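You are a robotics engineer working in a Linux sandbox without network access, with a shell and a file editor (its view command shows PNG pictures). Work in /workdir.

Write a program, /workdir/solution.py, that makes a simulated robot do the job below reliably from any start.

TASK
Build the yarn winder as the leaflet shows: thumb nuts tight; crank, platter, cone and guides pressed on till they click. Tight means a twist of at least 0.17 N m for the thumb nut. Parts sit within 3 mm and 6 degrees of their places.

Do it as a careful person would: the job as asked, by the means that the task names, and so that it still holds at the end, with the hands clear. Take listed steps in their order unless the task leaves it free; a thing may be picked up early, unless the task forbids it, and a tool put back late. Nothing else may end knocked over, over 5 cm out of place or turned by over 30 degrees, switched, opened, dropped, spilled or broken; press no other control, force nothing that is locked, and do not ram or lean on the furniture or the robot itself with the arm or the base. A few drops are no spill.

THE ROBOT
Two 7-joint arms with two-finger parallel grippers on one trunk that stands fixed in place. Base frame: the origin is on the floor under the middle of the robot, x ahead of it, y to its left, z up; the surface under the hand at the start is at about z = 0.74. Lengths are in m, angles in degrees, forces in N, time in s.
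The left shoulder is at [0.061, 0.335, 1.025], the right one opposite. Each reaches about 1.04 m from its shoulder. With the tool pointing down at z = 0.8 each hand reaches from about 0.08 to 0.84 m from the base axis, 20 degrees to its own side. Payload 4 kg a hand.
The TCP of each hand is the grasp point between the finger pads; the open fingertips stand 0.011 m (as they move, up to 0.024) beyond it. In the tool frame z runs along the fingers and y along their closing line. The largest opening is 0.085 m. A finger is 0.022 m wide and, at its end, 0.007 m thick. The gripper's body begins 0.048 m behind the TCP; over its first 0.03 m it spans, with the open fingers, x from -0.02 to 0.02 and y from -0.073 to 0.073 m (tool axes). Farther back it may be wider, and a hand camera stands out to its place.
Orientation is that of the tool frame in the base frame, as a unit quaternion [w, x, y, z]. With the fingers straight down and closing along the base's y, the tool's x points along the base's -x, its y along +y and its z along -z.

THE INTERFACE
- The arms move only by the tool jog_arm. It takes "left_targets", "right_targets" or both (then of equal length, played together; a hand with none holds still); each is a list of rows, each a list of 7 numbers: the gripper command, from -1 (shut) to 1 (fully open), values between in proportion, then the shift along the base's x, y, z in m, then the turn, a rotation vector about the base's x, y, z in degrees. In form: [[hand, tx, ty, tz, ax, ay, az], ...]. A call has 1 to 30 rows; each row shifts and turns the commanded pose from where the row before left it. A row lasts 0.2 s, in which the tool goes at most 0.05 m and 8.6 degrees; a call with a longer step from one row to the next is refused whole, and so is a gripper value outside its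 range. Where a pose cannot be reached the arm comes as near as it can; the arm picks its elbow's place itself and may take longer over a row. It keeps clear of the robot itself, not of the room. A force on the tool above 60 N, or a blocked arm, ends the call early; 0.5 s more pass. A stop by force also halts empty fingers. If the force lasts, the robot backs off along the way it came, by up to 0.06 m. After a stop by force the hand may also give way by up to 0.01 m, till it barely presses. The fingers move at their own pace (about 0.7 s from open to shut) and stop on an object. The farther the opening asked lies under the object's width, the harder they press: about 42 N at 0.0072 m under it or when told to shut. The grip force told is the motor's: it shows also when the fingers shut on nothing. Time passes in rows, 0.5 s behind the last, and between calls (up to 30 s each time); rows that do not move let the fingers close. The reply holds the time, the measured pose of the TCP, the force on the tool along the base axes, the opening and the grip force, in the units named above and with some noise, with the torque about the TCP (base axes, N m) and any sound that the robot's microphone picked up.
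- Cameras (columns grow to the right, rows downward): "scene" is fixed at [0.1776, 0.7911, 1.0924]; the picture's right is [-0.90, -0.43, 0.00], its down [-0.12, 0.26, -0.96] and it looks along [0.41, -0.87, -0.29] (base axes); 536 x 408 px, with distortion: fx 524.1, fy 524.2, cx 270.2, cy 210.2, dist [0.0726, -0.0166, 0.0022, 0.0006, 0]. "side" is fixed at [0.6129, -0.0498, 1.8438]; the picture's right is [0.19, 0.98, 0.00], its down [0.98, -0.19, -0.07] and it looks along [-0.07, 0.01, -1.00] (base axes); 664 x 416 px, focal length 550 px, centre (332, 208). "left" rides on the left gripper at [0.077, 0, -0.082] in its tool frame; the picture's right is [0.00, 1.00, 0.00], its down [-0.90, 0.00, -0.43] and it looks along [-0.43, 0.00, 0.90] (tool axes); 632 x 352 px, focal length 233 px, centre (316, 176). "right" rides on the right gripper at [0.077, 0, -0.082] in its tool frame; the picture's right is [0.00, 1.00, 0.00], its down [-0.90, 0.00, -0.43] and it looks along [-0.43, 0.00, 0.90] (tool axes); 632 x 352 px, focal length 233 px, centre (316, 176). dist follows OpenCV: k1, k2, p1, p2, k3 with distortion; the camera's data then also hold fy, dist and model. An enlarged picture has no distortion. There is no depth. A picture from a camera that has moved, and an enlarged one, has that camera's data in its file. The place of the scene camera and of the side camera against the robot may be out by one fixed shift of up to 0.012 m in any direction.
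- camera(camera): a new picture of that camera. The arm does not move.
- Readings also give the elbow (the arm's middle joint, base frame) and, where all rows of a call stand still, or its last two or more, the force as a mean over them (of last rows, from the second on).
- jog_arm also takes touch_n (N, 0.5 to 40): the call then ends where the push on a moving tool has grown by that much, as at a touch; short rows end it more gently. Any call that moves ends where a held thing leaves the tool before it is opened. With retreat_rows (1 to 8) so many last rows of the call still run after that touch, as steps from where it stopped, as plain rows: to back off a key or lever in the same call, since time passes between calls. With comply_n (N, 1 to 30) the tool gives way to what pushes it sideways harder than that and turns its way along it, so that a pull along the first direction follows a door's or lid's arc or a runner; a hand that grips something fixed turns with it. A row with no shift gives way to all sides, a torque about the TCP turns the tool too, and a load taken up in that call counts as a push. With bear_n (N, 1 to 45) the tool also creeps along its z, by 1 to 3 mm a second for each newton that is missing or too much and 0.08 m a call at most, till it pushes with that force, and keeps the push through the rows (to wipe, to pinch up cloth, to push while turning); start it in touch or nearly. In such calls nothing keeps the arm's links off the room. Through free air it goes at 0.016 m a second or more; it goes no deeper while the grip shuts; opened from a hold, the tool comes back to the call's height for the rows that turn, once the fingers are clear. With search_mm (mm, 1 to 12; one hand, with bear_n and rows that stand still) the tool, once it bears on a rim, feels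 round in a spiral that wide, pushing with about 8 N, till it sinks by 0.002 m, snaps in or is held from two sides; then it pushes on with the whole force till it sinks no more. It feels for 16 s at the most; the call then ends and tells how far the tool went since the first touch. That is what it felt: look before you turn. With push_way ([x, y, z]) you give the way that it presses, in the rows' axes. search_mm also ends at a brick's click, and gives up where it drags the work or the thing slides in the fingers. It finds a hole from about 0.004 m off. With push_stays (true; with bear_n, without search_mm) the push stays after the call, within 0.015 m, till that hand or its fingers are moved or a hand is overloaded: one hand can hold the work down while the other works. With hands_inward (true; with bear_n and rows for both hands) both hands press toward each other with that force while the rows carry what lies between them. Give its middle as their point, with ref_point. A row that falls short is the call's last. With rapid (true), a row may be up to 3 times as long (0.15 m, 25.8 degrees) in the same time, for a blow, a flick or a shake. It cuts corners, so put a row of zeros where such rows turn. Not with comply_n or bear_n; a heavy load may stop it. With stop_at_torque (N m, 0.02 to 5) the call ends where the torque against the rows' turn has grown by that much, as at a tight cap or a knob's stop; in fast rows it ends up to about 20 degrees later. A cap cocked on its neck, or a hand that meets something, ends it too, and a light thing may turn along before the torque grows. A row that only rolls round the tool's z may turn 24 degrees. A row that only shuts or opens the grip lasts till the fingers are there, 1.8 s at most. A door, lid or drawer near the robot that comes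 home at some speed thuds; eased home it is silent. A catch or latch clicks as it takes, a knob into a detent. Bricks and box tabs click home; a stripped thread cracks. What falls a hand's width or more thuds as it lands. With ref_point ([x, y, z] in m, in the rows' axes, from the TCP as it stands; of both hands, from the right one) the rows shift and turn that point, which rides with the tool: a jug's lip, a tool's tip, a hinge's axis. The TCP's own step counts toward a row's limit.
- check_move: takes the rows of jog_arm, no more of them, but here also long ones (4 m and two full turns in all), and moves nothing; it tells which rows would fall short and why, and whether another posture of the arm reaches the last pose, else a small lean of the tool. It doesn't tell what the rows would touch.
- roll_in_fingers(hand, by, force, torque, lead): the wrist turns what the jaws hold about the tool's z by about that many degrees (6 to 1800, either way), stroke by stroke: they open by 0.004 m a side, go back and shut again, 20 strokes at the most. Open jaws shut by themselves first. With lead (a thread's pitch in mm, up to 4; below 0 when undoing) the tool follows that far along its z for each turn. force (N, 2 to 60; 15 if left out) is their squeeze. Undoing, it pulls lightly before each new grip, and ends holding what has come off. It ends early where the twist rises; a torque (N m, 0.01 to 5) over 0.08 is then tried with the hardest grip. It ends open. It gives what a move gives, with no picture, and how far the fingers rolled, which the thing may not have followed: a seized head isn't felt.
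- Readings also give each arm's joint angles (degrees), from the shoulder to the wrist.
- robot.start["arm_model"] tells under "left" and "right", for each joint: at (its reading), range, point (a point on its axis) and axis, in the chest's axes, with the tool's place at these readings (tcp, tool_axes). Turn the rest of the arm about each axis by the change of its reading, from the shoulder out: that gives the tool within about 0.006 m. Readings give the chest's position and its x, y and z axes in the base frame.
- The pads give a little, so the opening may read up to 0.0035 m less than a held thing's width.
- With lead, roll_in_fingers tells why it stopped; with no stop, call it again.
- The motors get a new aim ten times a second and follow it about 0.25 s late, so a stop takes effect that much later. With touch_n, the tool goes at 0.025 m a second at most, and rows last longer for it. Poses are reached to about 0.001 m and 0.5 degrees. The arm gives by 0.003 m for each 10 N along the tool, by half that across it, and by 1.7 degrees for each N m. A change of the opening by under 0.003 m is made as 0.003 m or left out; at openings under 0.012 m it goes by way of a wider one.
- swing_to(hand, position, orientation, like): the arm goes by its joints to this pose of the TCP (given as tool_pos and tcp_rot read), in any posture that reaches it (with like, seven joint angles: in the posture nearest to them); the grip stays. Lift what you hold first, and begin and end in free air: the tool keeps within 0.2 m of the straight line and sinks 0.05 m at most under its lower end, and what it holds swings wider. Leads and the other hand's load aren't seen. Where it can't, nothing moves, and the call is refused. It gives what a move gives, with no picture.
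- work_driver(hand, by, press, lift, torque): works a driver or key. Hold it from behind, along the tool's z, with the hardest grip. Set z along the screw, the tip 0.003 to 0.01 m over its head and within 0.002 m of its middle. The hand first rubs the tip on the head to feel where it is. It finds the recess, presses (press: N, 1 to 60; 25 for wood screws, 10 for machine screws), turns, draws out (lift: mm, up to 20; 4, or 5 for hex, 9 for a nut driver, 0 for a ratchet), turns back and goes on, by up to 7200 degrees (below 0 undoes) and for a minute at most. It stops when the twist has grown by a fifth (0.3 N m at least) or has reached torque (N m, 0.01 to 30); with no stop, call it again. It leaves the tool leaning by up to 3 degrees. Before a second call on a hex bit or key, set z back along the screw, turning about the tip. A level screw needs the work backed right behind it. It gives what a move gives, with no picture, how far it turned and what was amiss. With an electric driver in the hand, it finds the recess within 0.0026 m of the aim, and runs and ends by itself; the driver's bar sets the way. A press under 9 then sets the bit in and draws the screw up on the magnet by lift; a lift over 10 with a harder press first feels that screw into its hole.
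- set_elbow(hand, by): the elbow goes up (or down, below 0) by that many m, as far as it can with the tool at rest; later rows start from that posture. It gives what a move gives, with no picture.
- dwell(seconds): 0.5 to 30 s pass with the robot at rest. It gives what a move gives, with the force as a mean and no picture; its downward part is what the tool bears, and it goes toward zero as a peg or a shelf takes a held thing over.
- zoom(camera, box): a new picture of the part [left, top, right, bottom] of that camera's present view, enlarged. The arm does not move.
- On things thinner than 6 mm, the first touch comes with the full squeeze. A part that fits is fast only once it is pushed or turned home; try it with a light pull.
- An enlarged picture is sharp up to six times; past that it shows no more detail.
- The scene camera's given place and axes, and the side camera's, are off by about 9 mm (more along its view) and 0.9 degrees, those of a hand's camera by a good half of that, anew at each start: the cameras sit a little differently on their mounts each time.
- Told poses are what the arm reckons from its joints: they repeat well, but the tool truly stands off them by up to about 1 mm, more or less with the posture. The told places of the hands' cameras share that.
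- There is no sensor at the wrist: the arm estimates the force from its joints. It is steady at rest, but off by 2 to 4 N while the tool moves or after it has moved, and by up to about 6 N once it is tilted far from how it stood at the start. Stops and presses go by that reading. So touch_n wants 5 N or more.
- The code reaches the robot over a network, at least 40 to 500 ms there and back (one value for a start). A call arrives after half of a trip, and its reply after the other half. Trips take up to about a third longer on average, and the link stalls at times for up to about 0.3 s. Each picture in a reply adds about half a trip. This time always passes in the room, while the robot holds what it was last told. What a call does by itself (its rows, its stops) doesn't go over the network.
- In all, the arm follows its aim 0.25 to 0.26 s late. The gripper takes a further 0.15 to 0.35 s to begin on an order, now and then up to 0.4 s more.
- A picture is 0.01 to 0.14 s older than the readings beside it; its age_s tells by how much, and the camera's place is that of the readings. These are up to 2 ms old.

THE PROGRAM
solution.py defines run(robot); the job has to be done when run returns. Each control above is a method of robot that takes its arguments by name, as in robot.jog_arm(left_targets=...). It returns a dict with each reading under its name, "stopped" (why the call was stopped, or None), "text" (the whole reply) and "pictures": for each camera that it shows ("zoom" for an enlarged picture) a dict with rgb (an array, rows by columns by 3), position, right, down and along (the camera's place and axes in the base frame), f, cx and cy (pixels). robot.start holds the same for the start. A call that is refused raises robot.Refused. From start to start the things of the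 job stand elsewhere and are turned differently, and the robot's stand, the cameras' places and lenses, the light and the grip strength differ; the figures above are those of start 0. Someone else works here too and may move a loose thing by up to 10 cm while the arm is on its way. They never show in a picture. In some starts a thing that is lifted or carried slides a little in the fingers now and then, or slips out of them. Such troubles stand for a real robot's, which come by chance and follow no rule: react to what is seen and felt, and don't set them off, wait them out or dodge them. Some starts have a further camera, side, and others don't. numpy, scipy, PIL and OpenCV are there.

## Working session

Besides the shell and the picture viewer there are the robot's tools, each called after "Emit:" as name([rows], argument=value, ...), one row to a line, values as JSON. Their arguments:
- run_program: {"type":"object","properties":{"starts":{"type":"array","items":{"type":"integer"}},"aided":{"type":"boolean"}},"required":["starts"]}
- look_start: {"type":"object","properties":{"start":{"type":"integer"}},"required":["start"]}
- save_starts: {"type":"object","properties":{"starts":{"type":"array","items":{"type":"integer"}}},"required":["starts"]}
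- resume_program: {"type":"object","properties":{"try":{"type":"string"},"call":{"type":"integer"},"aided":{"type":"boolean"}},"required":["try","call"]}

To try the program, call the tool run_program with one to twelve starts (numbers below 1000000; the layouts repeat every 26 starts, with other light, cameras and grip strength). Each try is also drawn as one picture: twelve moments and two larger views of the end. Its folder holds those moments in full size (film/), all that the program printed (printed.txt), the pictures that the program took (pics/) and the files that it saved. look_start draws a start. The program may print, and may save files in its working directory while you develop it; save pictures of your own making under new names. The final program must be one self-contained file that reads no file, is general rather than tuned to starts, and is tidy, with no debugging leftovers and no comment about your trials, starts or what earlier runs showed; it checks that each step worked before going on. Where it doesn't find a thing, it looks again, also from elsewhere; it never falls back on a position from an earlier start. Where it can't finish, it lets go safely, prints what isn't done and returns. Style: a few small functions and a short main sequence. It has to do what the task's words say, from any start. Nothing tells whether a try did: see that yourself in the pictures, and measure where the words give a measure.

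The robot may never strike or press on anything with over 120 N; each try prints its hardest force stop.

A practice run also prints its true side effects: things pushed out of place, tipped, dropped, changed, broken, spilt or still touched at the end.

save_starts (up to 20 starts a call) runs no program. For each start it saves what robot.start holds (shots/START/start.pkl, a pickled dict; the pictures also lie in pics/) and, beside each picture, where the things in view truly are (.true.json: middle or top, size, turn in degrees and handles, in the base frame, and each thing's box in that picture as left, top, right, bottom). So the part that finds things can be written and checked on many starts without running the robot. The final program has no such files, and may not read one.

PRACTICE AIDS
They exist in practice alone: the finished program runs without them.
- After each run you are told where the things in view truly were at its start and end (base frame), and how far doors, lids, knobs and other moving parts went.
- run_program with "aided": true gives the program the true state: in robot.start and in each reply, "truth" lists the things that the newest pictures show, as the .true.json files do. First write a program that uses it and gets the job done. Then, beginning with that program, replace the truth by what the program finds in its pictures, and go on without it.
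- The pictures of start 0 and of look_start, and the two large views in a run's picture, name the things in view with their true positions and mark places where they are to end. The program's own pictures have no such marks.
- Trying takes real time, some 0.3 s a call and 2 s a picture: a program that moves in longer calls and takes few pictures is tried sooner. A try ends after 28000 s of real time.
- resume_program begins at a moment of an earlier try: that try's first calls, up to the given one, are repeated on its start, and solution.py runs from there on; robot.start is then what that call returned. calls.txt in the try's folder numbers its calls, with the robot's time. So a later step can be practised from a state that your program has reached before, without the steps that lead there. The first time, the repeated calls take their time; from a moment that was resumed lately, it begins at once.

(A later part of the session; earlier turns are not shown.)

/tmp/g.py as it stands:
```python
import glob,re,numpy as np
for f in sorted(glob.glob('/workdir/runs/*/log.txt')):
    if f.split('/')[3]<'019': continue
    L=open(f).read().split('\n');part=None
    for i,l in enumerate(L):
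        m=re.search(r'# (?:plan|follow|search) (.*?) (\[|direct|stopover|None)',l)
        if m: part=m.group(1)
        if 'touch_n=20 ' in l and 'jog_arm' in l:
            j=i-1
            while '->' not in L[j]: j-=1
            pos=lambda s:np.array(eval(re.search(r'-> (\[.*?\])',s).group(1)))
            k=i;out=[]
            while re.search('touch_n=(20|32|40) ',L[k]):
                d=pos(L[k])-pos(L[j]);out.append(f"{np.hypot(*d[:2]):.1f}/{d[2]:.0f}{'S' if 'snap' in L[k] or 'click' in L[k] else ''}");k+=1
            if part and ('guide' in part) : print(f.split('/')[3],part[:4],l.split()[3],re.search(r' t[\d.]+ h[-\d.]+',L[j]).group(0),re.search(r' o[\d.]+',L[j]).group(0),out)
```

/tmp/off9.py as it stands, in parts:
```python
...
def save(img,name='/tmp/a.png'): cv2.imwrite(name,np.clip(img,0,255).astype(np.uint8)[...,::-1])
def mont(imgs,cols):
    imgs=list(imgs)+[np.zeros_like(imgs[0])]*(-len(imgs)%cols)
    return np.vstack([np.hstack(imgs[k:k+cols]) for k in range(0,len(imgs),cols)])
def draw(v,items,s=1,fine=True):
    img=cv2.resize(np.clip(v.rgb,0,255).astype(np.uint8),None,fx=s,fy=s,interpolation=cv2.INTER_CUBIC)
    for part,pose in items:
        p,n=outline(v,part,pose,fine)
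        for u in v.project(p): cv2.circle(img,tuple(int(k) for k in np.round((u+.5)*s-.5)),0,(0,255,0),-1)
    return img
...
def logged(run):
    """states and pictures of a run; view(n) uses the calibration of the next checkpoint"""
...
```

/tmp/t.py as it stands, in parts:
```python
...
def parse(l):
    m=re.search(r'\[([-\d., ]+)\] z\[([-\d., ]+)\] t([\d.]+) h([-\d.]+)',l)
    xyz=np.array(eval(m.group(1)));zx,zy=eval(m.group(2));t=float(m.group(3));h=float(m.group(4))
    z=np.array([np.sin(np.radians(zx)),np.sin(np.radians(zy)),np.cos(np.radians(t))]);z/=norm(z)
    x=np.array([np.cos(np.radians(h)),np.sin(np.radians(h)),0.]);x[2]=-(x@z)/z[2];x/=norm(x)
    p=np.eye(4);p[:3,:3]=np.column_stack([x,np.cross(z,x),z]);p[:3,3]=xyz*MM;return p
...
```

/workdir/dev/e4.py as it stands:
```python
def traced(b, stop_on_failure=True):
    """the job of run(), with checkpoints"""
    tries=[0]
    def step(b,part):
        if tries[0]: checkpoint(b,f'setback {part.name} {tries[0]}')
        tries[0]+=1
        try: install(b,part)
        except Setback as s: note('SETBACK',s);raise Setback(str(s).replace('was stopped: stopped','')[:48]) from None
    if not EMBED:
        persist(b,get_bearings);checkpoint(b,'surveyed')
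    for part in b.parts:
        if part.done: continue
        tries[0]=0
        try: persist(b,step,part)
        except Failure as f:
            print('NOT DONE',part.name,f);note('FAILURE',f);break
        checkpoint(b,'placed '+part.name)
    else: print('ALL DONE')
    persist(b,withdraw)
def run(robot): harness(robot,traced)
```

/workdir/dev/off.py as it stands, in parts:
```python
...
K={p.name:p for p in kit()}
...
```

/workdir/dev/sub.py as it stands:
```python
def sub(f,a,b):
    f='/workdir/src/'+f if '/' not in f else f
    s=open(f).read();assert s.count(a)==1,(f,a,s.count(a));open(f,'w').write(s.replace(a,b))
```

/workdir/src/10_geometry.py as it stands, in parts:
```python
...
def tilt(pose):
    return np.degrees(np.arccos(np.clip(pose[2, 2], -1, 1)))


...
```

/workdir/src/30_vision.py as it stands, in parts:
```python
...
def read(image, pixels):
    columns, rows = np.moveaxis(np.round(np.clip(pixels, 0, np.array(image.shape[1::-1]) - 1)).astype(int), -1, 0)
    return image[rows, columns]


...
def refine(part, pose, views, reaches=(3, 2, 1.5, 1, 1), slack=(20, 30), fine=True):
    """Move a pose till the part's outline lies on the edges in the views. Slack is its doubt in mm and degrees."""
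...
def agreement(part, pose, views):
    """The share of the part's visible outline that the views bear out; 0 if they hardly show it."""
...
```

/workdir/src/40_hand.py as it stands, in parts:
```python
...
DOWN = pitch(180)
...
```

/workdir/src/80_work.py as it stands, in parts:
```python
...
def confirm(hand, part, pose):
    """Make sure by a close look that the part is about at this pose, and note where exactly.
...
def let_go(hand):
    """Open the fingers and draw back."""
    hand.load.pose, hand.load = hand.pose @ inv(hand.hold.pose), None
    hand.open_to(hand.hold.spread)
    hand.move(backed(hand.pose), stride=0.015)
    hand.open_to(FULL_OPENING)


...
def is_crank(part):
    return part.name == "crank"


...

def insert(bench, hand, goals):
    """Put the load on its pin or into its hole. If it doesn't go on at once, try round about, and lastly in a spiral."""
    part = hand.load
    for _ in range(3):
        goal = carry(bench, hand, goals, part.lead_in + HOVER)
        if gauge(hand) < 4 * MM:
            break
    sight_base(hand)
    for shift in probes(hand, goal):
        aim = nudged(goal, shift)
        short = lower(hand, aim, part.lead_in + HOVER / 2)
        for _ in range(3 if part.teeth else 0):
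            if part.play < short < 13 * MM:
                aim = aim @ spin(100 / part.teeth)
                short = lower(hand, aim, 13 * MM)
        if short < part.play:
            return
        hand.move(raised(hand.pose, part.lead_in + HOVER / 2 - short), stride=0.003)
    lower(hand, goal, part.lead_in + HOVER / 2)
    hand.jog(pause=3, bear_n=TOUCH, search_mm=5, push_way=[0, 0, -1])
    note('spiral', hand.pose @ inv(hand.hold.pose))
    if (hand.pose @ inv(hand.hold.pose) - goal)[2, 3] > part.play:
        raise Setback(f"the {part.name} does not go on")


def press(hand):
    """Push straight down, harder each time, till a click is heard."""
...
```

```bash
cd /workdir; cat dev/e8.py; cat dev/mk.py; grep -l 'search_mm' runs/*/log.txt; grep -h 'search_mm' runs/*/log.txt | cut -c1-420 | tail -8
```

```text
def body(b):
    R=b.hands[0].robot;h=b.hands[1];part=h.load
    for x in b.hands:
        x.reading=R.dwell(seconds=0.5);x.aim=x.bench@x.pose
    gauge(h)
    goal=carry(b,h,seats(b,part),part.lead_in+HOVER);gauge(h);sight_base(h)
    for shift in [(-1,1,0),(-1,-2,0),(4,1,0),(3,-4,0),(-2,0,0),(2,3,0)]:
        short=lower(h,nudged(goal,MM*np.array(shift)),part.lead_in+HOVER/2)
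        note('tip',h.pose@inv(h.hold.pose))
        if short>part.play:
            h.jog(pause=3,bear_n=8,search_mm=5,push_way=[0,0,-1]);h.aim=h.bench@h.pose
            note('after',h.pose@inv(h.hold.pose))
        short=(h.pose-goal@h.hold.pose)[2,3]
        h.move(raised(h.pose,part.lead_in+HOVER-short),stride=0.003,pause=2)
        note('slid',gauge(h)/MM)
def run(robot): harness(robot,body)
"""mk.py experiment.py [run_dir checkpoint]: build solution.py with the harness"""
import sys,glob,pickle,base64,py_compile
s=''.join(open(f).read() for f in sorted(glob.glob('/workdir/src/*.py')))+open('/workdir/dev/harness.py').read()
if len(sys.argv)>2:
    S=pickle.load(open(f'/workdir/runs/{sys.argv[2]}/states.pkl','rb'))[sys.argv[3]]
    s+=f'EMBED={base64.b64encode(pickle.dumps(S))!r}\n';print('resume at call',S['n'])
s+=open(sys.argv[1]).read()
open('/workdir/solution.py','w').write(s);py_compile.compile('/workdir/solution.py',doraise=True)
```

```bash
cd /workdir; cat > /tmp/p.py <<'E'
exec(open('/workdir/dev/sub.py').read())
sub('80_work.py','''    insert(bench, hand, goals)
    if part.fastening == "snap" and not is_crank(part) and tilt(hand.pose @ DOWN) < 35:
        press(hand)
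    part.fast = part.fastening == "snap" and hand.clicked
    let_go(hand)
    confirm(hand, part, part.pose)
''','''    insert(bench, hand, goals)
    seated = hand.pose @ inv(hand.hold.pose)  # the fingers may slide on the part as they press
    if part.fastening == "snap" and not is_crank(part) and tilt(hand.pose @ DOWN) < 15:
        press(hand)
    part.fast = part.fastening == "snap" and hand.clicked
    let_go(hand)
    confirm(hand, part, seated)
''')
E
python3 /tmp/p.py; python3 dev/mk.py dev/e4.py; df -h /workdir | tail -1; du -sh runs
```

```text
/dev/vda        252G  6.0G   76G   8% /
3.5G	runs
```

Emit:
run_program(starts=[80,73,74,56,57,58])

```text
start 80: the program ran to its end; ended at 1381 s after 443 calls; force stops 0; side effects: none; picture: runs/032_start80/film.png
truly, at the start (base frame, m): large gear middle [0.573, -0.094, 0.775], turned 20.0 degrees; idler gear middle [0.597, 0.405, 0.76], turned 17.0 degrees; small gear middle [0.486, 0.358, 0.775], turned 179.0 degrees; gear plate middle [0.723, 0.102, 0.765], turned -90.0 degrees; thumb nut middle [0.767, 0.399, 0.757], turned 165.0 degrees; yarn guide middle [0.683, 0.485, 0.803], turned -90.0 degrees; thumb nut middle [0.653, -0.159, 0.757], turned 6.0 degrees; yarn guide middle [0.683, -0.265, 0.803], turned -90.0 degrees; crank middle [0.46, -0.162, 0.757], turned 101.0 degrees; platter middle [0.508, 0.443, 0.769], turned -115.0 degrees; winding cone middle [0.738, -0.099, 0.768], turned 66.0 degrees; winder base middle [0.588, 0.11, 0.779], turned -90.0 degrees; yarn winder board middle [0.623, 0.11, 0.753], turned -90.0 degrees; yarn winder leaflet middle [0.87, 0.11, 0.873], turned -90.0 degrees; pink tray middle [0.558, -0.445, 0.751], turned 0.0 degrees
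truly, at the end (base frame, m): large gear middle [0.588, 0.05, 0.793], turned 31.0 degrees; idler gear middle [0.589, 0.107, 0.778], turned -38.0 degrees; small gear middle [0.589, 0.147, 0.793], turned 148.0 degrees; gear plate middle [0.589, 0.092, 0.792], turned -90.0 degrees; thumb nut middle [0.588, 0.188, 0.802], turned 87.0 degrees; yarn guide middle [0.624, 0.232, 0.807], turned -153.0 degrees; thumb nut middle [0.588, -0.004, 0.802], turned -3.0 degrees; yarn guide middle [0.552, 0.232, 0.807], turned -60.0 degrees; crank middle [0.589, 0.028, 0.831], turned -90.0 degrees; platter middle [0.589, 0.147, 0.825], turned -150.0 degrees; winding cone middle [0.589, 0.147, 0.871], turned -113.0 degrees; pincushion middle [0.328, -0.65, 0.757], turned -90.0 degrees; pink tray middle [0.558, -0.445, 0.751], turned 0.0 degrees
ALL DONE

start 73: the program ran to its end; ended at 1281 s after 457 calls; force stops 0; side effects: none; picture: runs/032_start73/film.png
truly, at the start (base frame, m): large gear middle [0.618, -0.165, 0.775], turned -90.0 degrees; idler gear middle [0.725, 0.247, 0.76], turned -111.0 degrees; small gear middle [0.565, 0.3, 0.775], turned 15.0 degrees; gear plate middle [0.773, 0.052, 0.765], turned -90.0 degrees; thumb nut middle [0.791, 0.294, 0.757], turned 0.0 degrees; yarn guide middle [0.733, 0.435, 0.803], turned -90.0 degrees; thumb nut middle [0.694, -0.234, 0.757], turned -26.0 degrees; yarn guide middle [0.733, -0.315, 0.803], turned -90.0 degrees; crank middle [0.614, -0.239, 0.761], turned -170.0 degrees; platter middle [0.59, 0.389, 0.769], turned -177.0 degrees; winding cone middle [0.746, -0.095, 0.768], turned -69.0 degrees; winder base middle [0.638, 0.06, 0.779], turned -90.0 degrees; pink tray middle [0.608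, -0.495, 0.751], turned 0.0 degrees; yarn winder board middle [0.673, 0.06, 0.753], turned -90.0 degrees
truly, at the end (base frame, m): large gear middle [0.638, -0.001, 0.793], turned -58.0 degrees; idler gear middle [0.638, 0.057, 0.778], turned -143.0 degrees; small gear middle [0.638, 0.097, 0.793], turned 0.0 degrees; gear plate middle [0.639, 0.041, 0.792], turned -90.0 degrees; thumb nut middle [0.638, 0.137, 0.802], turned -65.0 degrees; yarn guide middle [0.674, 0.181, 0.807], turned -103.0 degrees; thumb nut middle [0.638, -0.055, 0.802], turned -20.0 degrees; yarn guide middle [0.602, 0.181, 0.807], turned -62.0 degrees; crank middle [0.638, -0.023, 0.831], turned -91.0 degrees; platter middle [0.638, 0.097, 0.825], turned 153.0 degrees; winding cone middle [0.638, 0.097, 0.871], turned -64.0 degrees; pincushion middle [0.378, -0.7, 0.757], turned -90.0 degrees; pink tray middle [0.608, -0.495, 0.751], turned 0.0 degrees
Setback: the crank is not where it should be.
ALL DONE

start 74: the program ran to its end; ended at 1461 s after 474 calls; force stops 0; side effects: none; picture: runs/032_start74/film.png
truly, at the start (base frame, m): large gear middle [0.511, -0.295, 0.773], turned -116.0 degrees; idler gear middle [0.819, 0.435, 0.76], turned -6.0 degrees; small gear middle [0.526, 0.26, 0.775], turned -120.0 degrees; gear plate middle [0.773, 0.002, 0.765], turned -90.0 degrees; thumb nut middle [0.693, 0.232, 0.757], turned -84.0 degrees; yarn guide middle [0.733, 0.385, 0.803], turned -90.0 degrees; thumb nut middle [0.647, -0.406, 0.757], turned 178.0 degrees; yarn guide middle [0.733, -0.365, 0.803], turned -90.0 degrees; crank middle [0.614, -0.237, 0.761], turned -180.0 degrees; platter middle [0.597, 0.365, 0.769], turned -33.0 degrees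; winding cone middle [0.774, -0.18, 0.768], turned 155.0 degrees; winder base middle [0.638, 0.01, 0.779], turned -90.0 degrees; yarn winder board middle [0.673, 0.01, 0.753], turned -90.0 degrees; pink tray middle [0.608, -0.545, 0.751], turned 0.0 degrees
truly, at the end (base frame, m): large gear middle [0.638, -0.05, 0.793], turned -13.0 degrees; idler gear middle [0.638, 0.007, 0.778], turned -66.0 degrees; small gear middle [0.639, 0.047, 0.793], turned -150.0 degrees; gear plate middle [0.639, -0.008, 0.792], turned -91.0 degrees; thumb nut middle [0.639, 0.088, 0.802], turned -133.0 degrees; yarn guide middle [0.675, 0.132, 0.807], turned -117.0 degrees; thumb nut middle [0.638, -0.104, 0.802], turned -154.0 degrees; yarn guide middle [0.603, 0.132, 0.807], turned -33.0 degrees; crank middle [0.638, -0.072, 0.831], turned -91.0 degrees; platter middle [0.639, 0.047, 0.825], turned -66.0 degrees; winding cone middle [0.639, 0.047, 0.871], turned -106.0 degrees; pincushion middle [0.378, -0.75, 0.757], turned -90.0 degrees; pink tray middle [0.608, -0.545, 0.751], turned 0.0 degrees
Setback: the left arm  in row 7 (left hand): the held thi.
ALL DONE

start 56: the program ran to its end; ended at 1245 s after 433 calls; force stops 0; side effects: none; picture: runs/032_start56/film.png
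truly, at the start (base frame, m): large gear middle [0.516, -0.305, 0.774], turned 123.0 degrees; idler gear middle [0.644, 0.385, 0.76], turned -87.0 degrees; small gear middle [0.599, 0.202, 0.775], turned 31.0 degrees; gear plate middle [0.773, -0.048, 0.765], turned -90.0 degrees; thumb nut middle [0.672, 0.246, 0.757], turned -164.0 degrees; yarn guide middle [0.733, 0.335, 0.803], turned -90.0 degrees; thumb nut middle [0.658, -0.356, 0.757], turned 77.0 degrees; yarn guide middle [0.733, -0.415, 0.803], turned -90.0 degrees; crank middle [0.641, -0.407, 0.761], turned -108.0 degrees; platter middle [0.564, 0.29, 0.769], turned 42.0 degrees; winding cone middle [0.781, -0.227, 0.768], turned 98.0 degrees; winder base middle [0.638, -0.04, 0.779], turned -90.0 degrees; yarn winder board middle [0.673, -0.04, 0.753], turned -90.0 degrees; pink tray middle [0.608, -0.595, 0.751], turned 0.0 degrees
truly, at the end (base frame, m): large gear middle [0.638, -0.1, 0.793], turned -162.0 degrees; idler gear middle [0.638, -0.043, 0.778], turned -144.0 degrees; small gear middle [0.639, -0.003, 0.793], turned 30.0 degrees; gear plate middle [0.638, -0.058, 0.792], turned -90.0 degrees; thumb nut middle [0.639, 0.038, 0.802], turned 152.0 degrees; yarn guide middle [0.675, 0.082, 0.807], turned -79.0 degrees; thumb nut middle [0.638, -0.154, 0.802], turned 153.0 degrees; yarn guide middle [0.603, 0.082, 0.807], turned -29.0 degrees; crank middle [0.638, -0.122, 0.831], turned -90.0 degrees; platter middle [0.639, -0.003, 0.825], turned 41.0 degrees; winding cone middle [0.639, -0.003, 0.871], turned -147.0 degrees; pink tray middle [0.608, -0.595, 0.751], turned 0.0 degrees; pincushion middle [0.378, -0.8, 0.757], turned -90.0 degrees
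ALL DONE

start 57: the program ran to its end; ended at 1225 s after 446 calls; force stops 0; side effects: none; picture: runs/032_start57/film.png
truly, at the start (base frame, m): large gear middle [0.494, -0.214, 0.775], turned -28.0 degrees; idler gear middle [0.627, 0.462, 0.755], turned 5.0 degrees; small gear middle [0.551, 0.278, 0.775], turned 9.0 degrees; gear plate middle [0.723, 0.002, 0.765], turned -90.0 degrees; thumb nut middle [0.713, 0.272, 0.757], turned -141.0 degrees; yarn guide middle [0.683, 0.385, 0.803], turned -90.0 degrees; thumb nut middle [0.722, -0.239, 0.757], turned 43.0 degrees; yarn guide middle [0.683, -0.365, 0.803], turned -90.0 degrees; crank middle [0.548, -0.302, 0.761], turned -11.0 degrees; platter middle [0.476, 0.271, 0.769], turned -76.0 degrees; winding cone middle [0.7, -0.156, 0.768], turned 126.0 degrees; winder base middle [0.588, 0.01, 0.779], turned -90.0 degrees; yarn winder board middle [0.623, 0.01, 0.753], turned -90.0 degrees; pink tray middle [0.558, -0.545, 0.751], turned 0.0 degrees; yarn winder leaflet middle [0.87, 0.01, 0.873], turned -90.0 degrees
truly, at the end (base frame, m): large gear middle [0.588, -0.05, 0.793], turned -14.0 degrees; idler gear middle [0.589, 0.007, 0.778], turned -91.0 degrees; small gear middle [0.588, 0.047, 0.793], turned -1.0 degrees; gear plate middle [0.589, -0.008, 0.792], turned -90.0 degrees; thumb nut middle [0.588, 0.088, 0.802], turned -174.0 degrees; yarn guide middle [0.624, 0.132, 0.807], turned -116.0 degrees; thumb nut middle [0.588, -0.104, 0.802], turned 70.0 degrees; yarn guide middle [0.552, 0.132, 0.807], turned -34.0 degrees; crank middle [0.588, -0.071, 0.831], turned -89.0 degrees; platter middle [0.588, 0.047, 0.825], turned -96.0 degrees; winding cone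 middle [0.588, 0.047, 0.871], turned -89.0 degrees; pink tray middle [0.558, -0.545, 0.751], turned 0.0 degrees; pincushion middle [0.328, -0.75, 0.757], turned -90.0 degrees
ALL DONE

start 58: the program ran to its end; ended at 1467 s after 515 calls; force stops 0; side effects: none; picture: runs/032_start58/film.png
truly, at the start (base frame, m): large gear middle [0.462, -0.207, 0.773], turned -167.0 degrees; idler gear middle [0.772, 0.339, 0.76], turned 28.0 degrees; small gear middle [0.514, 0.228, 0.775], turned 70.0 degrees; gear plate middle [0.723, 0.002, 0.765], turned -90.0 degrees; thumb nut middle [0.616, 0.451, 0.749], turned -112.0 degrees; yarn guide middle [0.683, 0.385, 0.803], turned -90.0 degrees; thumb nut middle [0.619, -0.282, 0.757], turned -78.0 degrees; yarn guide middle [0.683, -0.365, 0.803], turned -90.0 degrees; crank middle [0.524, -0.37, 0.761], turned -71.0 degrees; platter middle [0.52, 0.393, 0.769], turned -75.0 degrees; winding cone middle [0.695, -0.176, 0.768], turned 75.0 degrees; winder base middle [0.588, 0.01, 0.779], turned -90.0 degrees; yarn winder board middle [0.623, 0.01, 0.753], turned -90.0 degrees; pink tray middle [0.558, -0.545, 0.751], turned 0.0 degrees
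truly, at the end (base frame, m): large gear middle [0.588, -0.05, 0.793], turned -128.0 degrees; idler gear middle [0.588, 0.008, 0.778], turned -21.0 degrees; small gear middle [0.588, 0.047, 0.793], turned 64.0 degrees; gear plate middle [0.588, -0.008, 0.792], turned -90.0 degrees; thumb nut middle [0.589, 0.088, 0.802], turned 115.0 degrees; yarn guide middle [0.625, 0.132, 0.807], turned -130.0 degrees; thumb nut middle [0.588, -0.104, 0.802], turned -89.0 degrees; yarn guide middle [0.553, 0.132, 0.807], turned -53.0 degrees; crank middle [0.588, -0.072, 0.831], turned -91.0 degrees; platter middle [0.588, 0.047, 0.825], turned -121.0 degrees; winding cone middle [0.588, 0.047, 0.871], turned -94.0 degrees; pink tray middle [0.558, -0.545, 0.751], turned 0.0 degrees; pincushion middle [0.328, -0.75, 0.757], turned -90.0 degrees
Setback: the crank is not on its seat.
ALL DONE
```

```bash
cd /workdir; for s in 80 73 74 56 57 58; do f=runs/032_start$s/log.txt; echo "== $s: $(awk '/# short/{n++} /checkpoint placed/{printf "%d ",n;n=0}' $f) spiral $(grep -c '# spiral' $f) blocked $(grep -c blocked $f) snaps $(grep -c 'heard: .*snap' $f)"; done; python3 /tmp/g.py | grep 032_
```

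```text
== 80: 1 1 1 1 3 3 1 1 1 1 1  spiral 0 blocked 0 snaps 5
== 73: 1 1 1 1 3 3 1 1 1 1 1  spiral 0 blocked 0 snaps 5
== 74: 1 1 1 2 1 3 1 1 1 1 2  spiral 0 blocked 0 snaps 5
== 56: 1 1 1 1 1 1 3 1 1 1 1  spiral 0 blocked 0 snaps 5
== 57: 1 1 1 1 1 1 1 1 9 1 1  spiral 0 blocked 0 snaps 5
== 58: 1 1 1 1 1 1 28 1 1 1 1  spiral 0 blocked 0 snaps 5
032_start56 far  l  t10.5 h-105.1  o16.0 ['0.8/-1S']
032_start56 near r  t10.2 h-44.7  o15.1 ['0.6/-1S']
032_start57 far  l  t2.1 h-104.8  o15.6 ['3.6/-2S']
032_start57 near r  t10.2 h-44.8  o15.9 ['3.7/-2S']
032_start58 far  l  t0.8 h-105.2  o15.9 ['0.6/-1S']
032_start58 near r  t10.4 h-44.8  o15.9 ['3.7/-3S']
032_start73 far  l  t8.7 h-105.4  o16.0 ['0.7/-2S']
032_start73 near l  t0.3 h-104.8  o0.0 ['1.9/-1S']
032_start74 far  l  t10.7 h-105.0  o15.7 ['2.0/-2S']
032_start74 near r  t10.3 h-44.3  o15.7 ['0.3/-1S']
032_start80 far  l  t0.7 h-104.9  o15.6 ['1.0/-2S']
032_start80 near l  t0.2 h-104.8  o0.0 ['1.1/0', '0.5/-1S']
```

```bash
cd /workdir; awk '/checkpoint placed right thumb nut/{on=1} on{print} /checkpoint placed crank/{exit}' runs/032_start58/log.txt | grep '#\|touch_n\|==' | cut -c1-220
```

```text
== checkpoint placed right thumb nut 244
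   # search crank [-47.6, -350.9, -5.5] z[-70.5, -19.4] t88.5 h-70.6 hint 0.76
   # plan crank direct right 67 [21.6, 11.9, 19.3] z[-0.0, -70.0] t110.0 h90.0 1.4
   # confirm [-47.6, -350.9, -4.1] z[-70.5, -19.4] t88.5 h-70.6
   # follow crank [-47.6, -350.5, -4.2] z[-70.1, -19.8] t89.0 h-70.2 0.86
256 962s jog_arm r touch_n=8 rows=10 g0.88 [8.8, 4.3, -28.3] [0.0, 0.0, 0.0] -> [-58.1, -378.4, 8.1] t19.2 h-70.5 F [1.1, -0.3, 0.6] T [-0.01, 0.05, -0.09] o80.5 g0  
   # gauge [13.7, -21.9, 18.7] z[-69.9, 0.2] t110.1 h89.8
   # follow crank [-48.0, -351.9, 45.2] z[-70.5, -19.5] t90.9 h-70.5 0.97
   # gauge [12.9, -21.7, 19.7] z[-71.9, -0.1] t108.1 h89.7
   # follow crank [-0.9, -56.2, 61.6] z[-1.0, -0.4] t1.0 h-163.0 0.76
   # gauge [10.3, -22.0, 22.7] z[-71.9, 1.1] t108.1 h87.9
   # follow crank [-0.2, -58.7, 60.5] z[-0.7, 0.2] t0.8 h-163.5 0.77
   # base [-0.4, 0.1, 0.2] z[0.0, -0.1] t0.1 h-0.0 0.81
272 989s jog_arm r touch_n=8 rows=13 g-1.00 [0.0, 0.0, -19.0] [0.0, 0.0, 0.0] -> [-17.4, -83.9, 71.6] t72.3 h-169.5 F [1.6, 3.7, 0.9] T [-0.24, -0.06, 0.1] o66.7 g40 stopped in row 6 (right hand): TOUCH 
   # short 14.92
275 994s jog_arm r touch_n=8 rows=13 g-1.00 [0.0, 0.0, -19.0] [0.0, 0.0, 0.0] -> [-18.3, -83.8, 71.8] t72.6 h-170.1 F [1.8, 2.2, 2.9] T [-0.44, 0.03, 0.14] o66.7 g41 stopped in row 5 (right hand): TOUCH 
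   # short 15.12
278 998s jog_arm r touch_n=8 rows=13 g-1.00 [0.0, 0.0, -19.0] [0.0, 0.0, 0.0] -> [-17.6, -82.5, 71.8] t72.6 h-170.0 F [2.3, 2.3, 2.6] T [-0.29, -0.08, 0.22] o66.7 g40 stopped in row 6 (right hand): TOUCH 
   # short 15.12
281 1002s jog_arm r touch_n=8 rows=13 g-1.00 [0.0, 0.0, -19.0] [0.0, 0.0, 0.0] -> [-18.3, -85.6, 71.9] t72.4 h-170.0 F [1.0, 3.0, 3.3] T [-0.57, -0.07, 0.01] o66.7 g40 stopped in row 6 (right hand): TOUCH 
   # short 15.22
284 1007s jog_arm r touch_n=8 rows=13 g-1.00 [0.0, 0.0, -19.0] [0.0, 0.0, 0.0] -> [-18.2, -80.6, 72.0] t72.2 h-170.0 F [0.2, 1.5, 1.4] T [-0.01, -0.17, -0.1] o66.7 g40 stopped in row 6 (right hand): TOUCH 
   # short 15.32
287 1011s jog_arm r touch_n=8 rows=13 g-1.00 [0.0, 0.0, -19.0] [0.0, 0.0, 0.0] -> [-16.9, -82.5, 71.8] t72.1 h-170.0 F [0.3, 2.8, -0.5] T [0.19, 0.13, -0.16] o66.7 g40 stopped in row 6 (right hand): TOUCH 
   # short 15.12
290 1016s jog_arm r touch_n=8 rows=13 g-1.00 [0.0, 0.0, -19.0] [0.0, 0.0, 0.0] -> [-19.0, -84.2, 71.9] t72.6 h-169.8 F [1.0, 3.2, 0.7] T [-0.26, -0.09, 0.14] o66.7 g41 stopped in row 6 (right hand): TOUCH 
   # short 15.22
293 1020s jog_arm r touch_n=8 rows=13 g-1.00 [0.0, 0.0, -19.0] [0.0, 0.0, 0.0] -> [-17.3, -83.7, 71.7] t71.9 h-169.9 F [-0.4, 3.8, 1.4] T [-0.33, -0.19, -0.11] o66.7 g40 stopped in row 6 (right hand): TOUCH 
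   # short 15.02
296 1025s jog_arm r touch_n=8 rows=13 g-1.00 [0.0, 0.0, -19.0] [0.0, 0.0, 0.0] -> [-19.6, -82.7, 71.9] t72.4 h-169.8 F [0.0, 3.3, 2.3] T [-0.53, 0.05, -0.11] o66.7 g41 stopped in row 6 (right hand): TOUCH 
   # short 15.22
299 1029s jog_arm r touch_n=8 rows=13 g-1.00 [0.0, 0.0, -19.0] [0.0, 0.0, 0.0] -> [-19.0, -85.2, 71.9] t72.8 h-169.8 F [0.3, 3.6, 1.4] T [-0.33, -0.06, 0.03] o66.7 g41 stopped in row 6 (right hand): TOUCH 
   # short 15.22
302 1034s jog_arm r touch_n=8 rows=13 g-1.00 [0.0, 0.0, -19.0] [0.0, 0.0, 0.0] -> [-16.6, -81.7, 71.9] t72.2 h-169.6 F [0.6, 3.4, 2.5] T [-0.53, 0.01, -0.15] o66.7 g40 stopped in row 5 (right hand): TOUCH 
   # short 15.22
305 1038s jog_arm r touch_n=8 rows=13 g-1.00 [0.0, 0.0, -19.0] [0.0, 0.0, 0.0] -> [-19.7, -81.8, 71.9] t72.4 h-170.2 F [0.1, 2.6, 1.5] T [-0.18, -0.04, 0.01] o66.7 g41 stopped in row 6 (right hand): TOUCH 
   # short 15.22
308 1043s jog_arm r touch_n=8 rows=13 g-1.00 [0.0, 0.0, -19.0] [0.0, 0.0, 0.0] -> [-16.6, -85.0, 71.6] t72.4 h-169.7 F [1.0, 2.5, 1.5] T [-0.28, -0.2, -0.03] o66.7 g41 stopped in row 5 (right hand): TOUCH 
   # short 14.92
311 1047s jog_arm r touch_n=8 rows=13 g-1.00 [0.0, 0.0, -19.0] [0.0, 0.0, 0.0] -> [-18.0, -79.2, 71.8] t72.3 h-170.2 F [0.7, 2.3, 2.1] T [-0.27, -0.14, 0.18] o66.7 g41 stopped in row 6 (right hand): TOUCH 
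   # short 15.12
314 1052s jog_arm r touch_n=8 rows=13 g-1.00 [0.0, 0.0, -19.0] [0.0, 0.0, 0.0] -> [-17.9, -87.1, 71.9] t72.4 h-169.7 F [3.6, 3.7, 2.1] T [-0.48, -0.07, 0.4] o66.7 g40 stopped in row 6 (right hand): TOUCH 
   # short 15.22
317 1056s jog_arm r touch_n=8 rows=13 g-1.00 [0.0, 0.0, -19.0] [0.0, 0.0, 0.0] -> [-19.4, -86.9, 71.7] t72.5 h-170.1 F [1.6, 3.2, 2.0] T [-0.35, -0.15, 0.27] o66.7 g41 stopped in row 6 (right hand): TOUCH 
   # short 15.02
320 1061s jog_arm r touch_n=8 rows=13 g-1.00 [0.0, 0.0, -19.0] [0.0, 0.0, 0.0] -> [-17.0, -79.7, 71.5] t71.9 h-170.1 F [0.5, 3.8, 1.9] T [-0.38, -0.16, 0.15] o66.7 g41 stopped in row 6 (right hand): TOUCH 
   # short 14.82
323 1066s jog_arm r touch_n=8 rows=13 g-1.00 [0.0, 0.0, -19.0] [0.0, 0.0, 0.0] -> [-16.9, -87.1, 71.8] t72.3 h-169.5 F [1.1, 2.4, 0.1] T [-0.04, -0.12, 0.05] o66.7 g40 stopped in row 6 (right hand): TOUCH 
   # short 15.12
326 1070s jog_arm r touch_n=8 rows=13 g-1.00 [0.0, 0.0, -19.0] [0.0, 0.0, 0.0] -> [-19.2, -79.8, 71.9] t72.7 h-170.1 F [2.6, 3.2, 2.8] T [-0.44, 0.02, 0.3] o66.7 g40 stopped in row 5 (right hand): TOUCH 
   # short 15.22
329 1075s jog_arm r touch_n=8 rows=13 g-1.00 [0.0, 0.0, -19.0] [0.0, 0.0, 0.0] -> [-18.5, -89.1, 71.6] t72.1 h-170.0 F [0.9, 3.5, 0.4] T [-0.36, -0.03, 0.11] o66.7 g41 stopped in row 6 (right hand): TOUCH 
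   # short 14.92
332 1080s jog_arm r touch_n=8 rows=13 g-1.00 [0.0, 0.0, -19.0] [0.0, 0.0, 0.0] -> [-17.8, -77.9, 70.9] t72.5 h-169.8 F [1.1, 2.6, -0.5] T [-0.24, 0.02, 0.1] o66.7 g41 stopped in row 6 (right hand): TOUCH 
   # short 14.22
335 1085s jog_arm r touch_n=8 rows=13 g-1.00 [0.0, 0.0, -19.0] [0.0, 0.0, 0.0] -> [-17.2, -78.4, 71.5] t72.3 h-170.0 F [1.2, 1.1, 1.2] T [-0.18, -0.05, 0.05] o66.7 g40 stopped in row 6 (right hand): TOUCH 
   # short 14.82
338 1090s jog_arm r touch_n=8 rows=13 g-1.00 [0.0, 0.0, -19.0] [0.0, 0.0, 0.0] -> [-19.1, -88.7, 71.8] t72.2 h-169.9 F [0.5, 4.2, 1.2] T [-0.44, -0.15, 0.0] o66.7 g40 stopped in row 5 (right hand): TOUCH 
   # short 15.12
341 1095s jog_arm r touch_n=8 rows=13 g-1.00 [0.0, 0.0, -19.0] [0.0, 0.0, 0.0] -> [-19.4, -78.0, 71.6] t72.6 h-169.8 F [-0.8, 3.6, 2.0] T [-0.47, -0.21, -0.34] o66.7 g41 stopped in row 5 (right hand): TOUCH 
   # short 14.92
344 1100s jog_arm r touch_n=8 rows=13 g-1.00 [0.0, 0.0, -19.0] [0.0, 0.0, 0.0] -> [-17.5, -88.3, 71.7] t72.4 h-169.9 F [1.2, 1.2, 0.8] T [-0.13, 0.14, 0.0] o66.7 g40 stopped in row 6 (right hand): TOUCH 
   # short 15.02
347 1104s jog_arm r touch_n=8 rows=13 g-1.00 [0.0, 0.0, -19.0] [0.0, 0.0, 0.0] -> [-15.1, -83.4, 71.5] t72.6 h-169.9 F [2.3, 1.5, 2.6] T [-0.52, -0.05, 0.27] o66.7 g40 stopped in row 5 (right hand): TOUCH 
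   # short 14.82
350 1108s jog_arm r touch_n=8 rows=13 g-1.00 [0.0, 0.0, -19.0] [0.0, 0.0, 0.0] -> [-20.4, -83.5, 71.8] t72.4 h-169.8 F [1.0, 1.7, 2.3] T [-0.33, -0.17, 0.05] o66.7 g40 stopped in row 6 (right hand): TOUCH 
   # short 15.12
353 1115s jog_arm r touch_n=8 rows=13 g-1.00 [0.0, 0.0, -19.0] [0.0, 0.0, 0.0] -> [-18.1, -77.0, 61.1] t72.2 h-169.9 F [4.0, 3.6, 2.8] T [-0.27, -0.21, 0.24] o66.7 g40 stopped in row 13 (right hand): TOUCH 
   # short 4.42
   # confirm [0.1, -53.7, 44.5] z[-0.4, 0.1] t0.4 h-165.0
   # follow crank [-1.8, -52.8, 42.9] z[-0.4, 0.1] t0.4 h-168.9 0.71
   # SETBACK the crank is not on its seat
== checkpoint setback crank 1 359
   # search crank [0.5, -60.8, 40.1] z[-0.4, 0.2] t0.4 h-169.9 hint 0.87
   # confirm [0.5, -60.8, 40.1] z[-0.4, 0.2] t0.4 h-169.9
   # follow crank [-0.3, -60.6, 41.1] z[-0.4, 0.2] t0.4 h-169.7 0.83
373 1153s jog_arm r touch_n=8 rows=10 g-0.13 [0.2, -0.1, -30.0] [0.0, 0.0, 0.0] -> [-0.6, -60.4, 72.4] t0.6 h-80.1 F [-0.1, -0.3, -1.1] T [0.16, 0.08, -0.23] o37.3 g0  
376 1164s jog_arm r touch_n=20 rows=30 g-1.00 [0.2, -0.1, -29.0] [0.0, -0.0, -0.2] -> [0.5, -59.5, 72.8] t0.7 h-0.0 F [-0.5, 1.3, 1.0] T [-0.16, 0.08, -0.14] o24.0 g41 stopped in row 16 (right hand): TOUCH 
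377 1171s jog_arm r touch_n=32 rows=30 g-1.00 [-0.8, -1.0, -29.1] [0.0, 0.0, 0.0] -> [0.6, -59.7, 64.3] t1.3 h-0.0 F [-0.7, 0.3, -0.5] T [0.23, -0.13, -0.09] o24.0 g40 heard: snap | stopped in row 30 (right hand): TOUCH 
   # confirm [0.0, -60.0, 40.0] z[0.0, 0.0] t0.0 h-90.0
   # follow crank [0.2, -60.4, 39.4] z[0.0, 0.0] t0.0 h-90.4 0.89
== checkpoint placed crank 381
```

```bash
cd /workdir; awk '/checkpoint placed right thumb nut/{on=1} on{print} /# short/{if(on)exit}' runs/032_start58/log.txt | cut -c1-170 | tail -24;  awk '/checkpoint placed platter/{on=1} on{print} /checkpoint placed winding/{exit}' runs/032_start57/log.txt | grep '#\|zoom' | cut -c1-170
```

```text
257 965s jog_arm r rows=2 g-1.00 [0.0, 0.0, 0.0] [0.0, 0.0, 0.0] -> [-58.0, -378.0, 8.2] t19.2 h-70.4 F [1.4, -0.8, 0.9] T [0.14, 0.11, -0.26] o66.7 g40  
258 967s jog_arm r rows=7 g-1.00 [0.1, -0.3, 50.9] [0.1, -0.0, -0.2] -> [-57.9, -378.8, 58.8] t19.2 h-70.5 F [2.1, 0.9, -1.2] T [-0.09, 0.12, -0.19] o66.7 g40  
259 zoom r
   # gauge [13.7, -21.9, 18.7] z[-69.9, 0.2] t110.1 h89.8
   # follow crank [-48.0, -351.9, 45.2] z[-70.5, -19.5] t90.9 h-70.5 0.97
260 970s jog_arm r rows=3 g-1.00 [0.1, -0.8, 60.6] [0.0, 0.0, -0.1] -> [-57.9, -379.5, 119.2] t19.2 h-70.4 F [1.1, 1.3, -2.1] T [-0.12, 0.01, -0.23] o66.7 g41  
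261 973s swing_to r  -> [-38.8, -219.0, 84.1] t37.5 h-128.0 F [-0.1, 2.5, -0.3] T [-0.31, -0.1, -0.1] o66.7 g40  
262 977s swing_to r  -> [-18.0, -79.2, 118.3] t71.7 h-166.5 F [1.1, 3.5, -0.7] T [-0.18, -0.03, 0.06] o66.7 g40  
263 978s jog_arm r rows=1 g-1.00 [0.0, 0.0, -15.5] [-0.0, 0.0, 0.0] -> [-17.5, -79.2, 102.8] t72.3 h-166.7 F [-0.9, 2.7, -0.3] T [-0.08, -0.21, -0.08] o66.7 g40  
264 980s jog_arm r rows=5 g-1.00 [0.0, 0.0, -25.0] [0.0, 0.0, 0.0] -> [-17.9, -79.2, 78.5] t72.1 h-166.6 F [-0.3, 4.5, -0.4] T [-0.31, -0.09, 0.07] o66.7 g40  
265 zoom r
   # gauge [12.9, -21.7, 19.7] z[-71.9, -0.1] t108.1 h89.7
   # follow crank [-0.9, -56.2, 61.6] z[-1.0, -0.4] t1.0 h-163.0 0.76
266 981s jog_arm r rows=1 g-1.00 [-0.2, 0.2, 20.2] [0.1, 0.2, -0.1] -> [-18.7, -79.0, 98.2] t71.9 h-166.7 F [1.0, 3.5, -0.6] T [-0.17, -0.2, 0.19] o66.7 g40  
267 982s swing_to r  -> [-17.6, -82.6, 102.2] t72.0 h-168.5 F [0.9, 4.6, 0.0] T [-0.25, -0.02, 0.09] o66.7 g40  
268 984s jog_arm r rows=5 g-1.00 [0.0, -0.0, -25.0] [0.0, 0.0, -0.0] -> [-17.7, -82.3, 77.0] t72.0 h-168.5 F [0.6, 3.5, 0.9] T [-0.4, -0.1, 0.07] o66.7 g40  
269 zoom r
   # gauge [10.3, -22.0, 22.7] z[-71.9, 1.1] t108.1 h87.9
   # follow crank [-0.2, -58.7, 60.5] z[-0.7, 0.2] t0.8 h-163.5 0.77
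270 camera r
   # base [-0.4, 0.1, 0.2] z[0.0, -0.1] t0.1 h-0.0 0.81
271 987s jog_arm r rows=3 g-1.00 [-1.0, -0.9, -4.3] [0.3, 0.7, -1.4] -> [-18.5, -83.8, 72.5] t72.6 h-169.8 F [1.2, 3.2, 0.8] T [-0.36, -0.19, 0.06] o66.7 g40  
272 989s jog_arm r touch_n=8 rows=13 g-1.00 [0.0, 0.0, -19.0] [0.0, 0.0, 0.0] -> [-17.4, -83.9, 71.6] t72.3 h-169.5 F [1.6, 3.7, 0.9] T [-0.24, -0.06, 0.1] o66.7 g40 stop
   # short 14.92
322 zoom r
325 zoom r
   # search winding cone [133.3, -206.4, 2.5] z[-34.9, 54.9] t92.5 h-139.4 hint 0.95
   # plan winding cone direct right 32 [-0.0, -17.9, 75.8] z[0.0, 70.0] t110.0 h-90.0 1.63
   # confirm [133.3, -206.4, 3.8] z[-34.9, 54.9] t92.5 h35.2
328 zoom r
   # follow winding cone [133.3, -206.1, 3.3] z[-34.8, 55.1] t92.4 h35.1 0.99
334 zoom r
   # gauge [64.8, -0.1, 42.8] z[-70.2, -0.0] t109.8 h-89.9
   # follow winding cone [133.7, -205.9, 51.8] z[-34.8, 55.2] t91.4 h35.0 0.89
340 zoom r
   # gauge [65.0, -0.2, 44.7] z[-69.4, -0.1] t110.6 h-89.8
   # follow winding cone [-1.0, 39.9, 85.7] z[1.0, -2.0] t2.2 h16.3 0.87
   # base [0.7, -0.3, -0.3] z[0.0, 0.0] t0.0 h-0.0 0.66
   # short 18.14
   # short 18.34
   # short 18.64
   # short 18.34
   # short 18.34
   # short 18.24
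   # short 18.64
   # short 18.44
   # short 1.94
   # confirm [-0.8, 39.8, 61.9] z[-0.2, 0.0] t0.2 h15.1
371 zoom r
   # follow winding cone [-0.4, 38.5, 61.6] z[-0.2, 0.1] t0.2 h6.6 0.81
   # confirm [0.0, 37.0, 60.0] z[0.0, 0.0] t0.0 h0.0
383 zoom r
   # follow winding cone [-0.8, 37.0, 58.8] z[-0.0, 0.0] t0.0 h4.5 0.94
```

```bash
cd /workdir; cat > /tmp/t2.py <<'E'
exec(open('/tmp/t.py').read().split('ims=[]')[0])
S,P,view=logged('032_start58');c=K['crank']
ims=[]
v0=view(259);h=inv(v0.tool)@parse('[-48.0, -351.9, 45.2] z[-70.5, -19.5] t90.9 h-70.5')
h=inv(v0.tool)@refine(c,v0.tool@parse('[13.7, -21.9, 18.7] z[-69.9, 0.2] t110.1 h89.8'),[v0],(4,3,2,1.5,1,1),(5,5))
for n in (259,265,269):
    v=view(n);g=v.tool@h;p=refine(c,g,[v],(4,3,2,1.5,1,1),(5,5));print(fmt(g),agreement(c,g,[v]),fmt(p),agreement(c,p,[v]),v.exposure)
    p2=refine(c,g,[v],(1.5,1,1),(2,2));print('   narrow',fmt(p2),agreement(c,p2,[v]))
    ims+= [draw(v,[(c,g)]),draw(v,[(c,p)])]
save(cv2.resize(mont(ims,2),None,fx=1.3,fy=1.3))
E
python3 /tmp/t2.py
```

```text
[-47.3, -352.0, 45.1] z[-70.5, -19.5] t90.9 h-70.5 1.0 [-47.3, -352.0, 45.0] z[-70.4, -19.5] t90.9 h-70.4 1.0 1.468372608053273
   narrow [-47.3, -352.0, 45.1] z[-70.4, -19.5] t90.9 h-70.5 1.0
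[0.1, -59.9, 59.9] z[0.2, -0.1] t0.2 h-165.0 0.77290475 [-0.4, -56.3, 61.5] z[-1.0, -0.4] t1.1 h-162.9 0.8052093 1.5
   narrow [-0.3, -58.4, 60.6] z[-0.2, -0.6] t0.6 h-164.7 0.8117137
[0.5, -63.8, 58.2] z[1.1, 0.1] t1.1 h-166.8 0.7751568 [0.3, -59.7, 60.0] z[-0.3, 0.1] t0.3 h-164.4 0.79659694 1.5
   narrow [0.4, -62.7, 58.6] z[0.8, -0.3] t0.9 h-166.7 0.7840132
```

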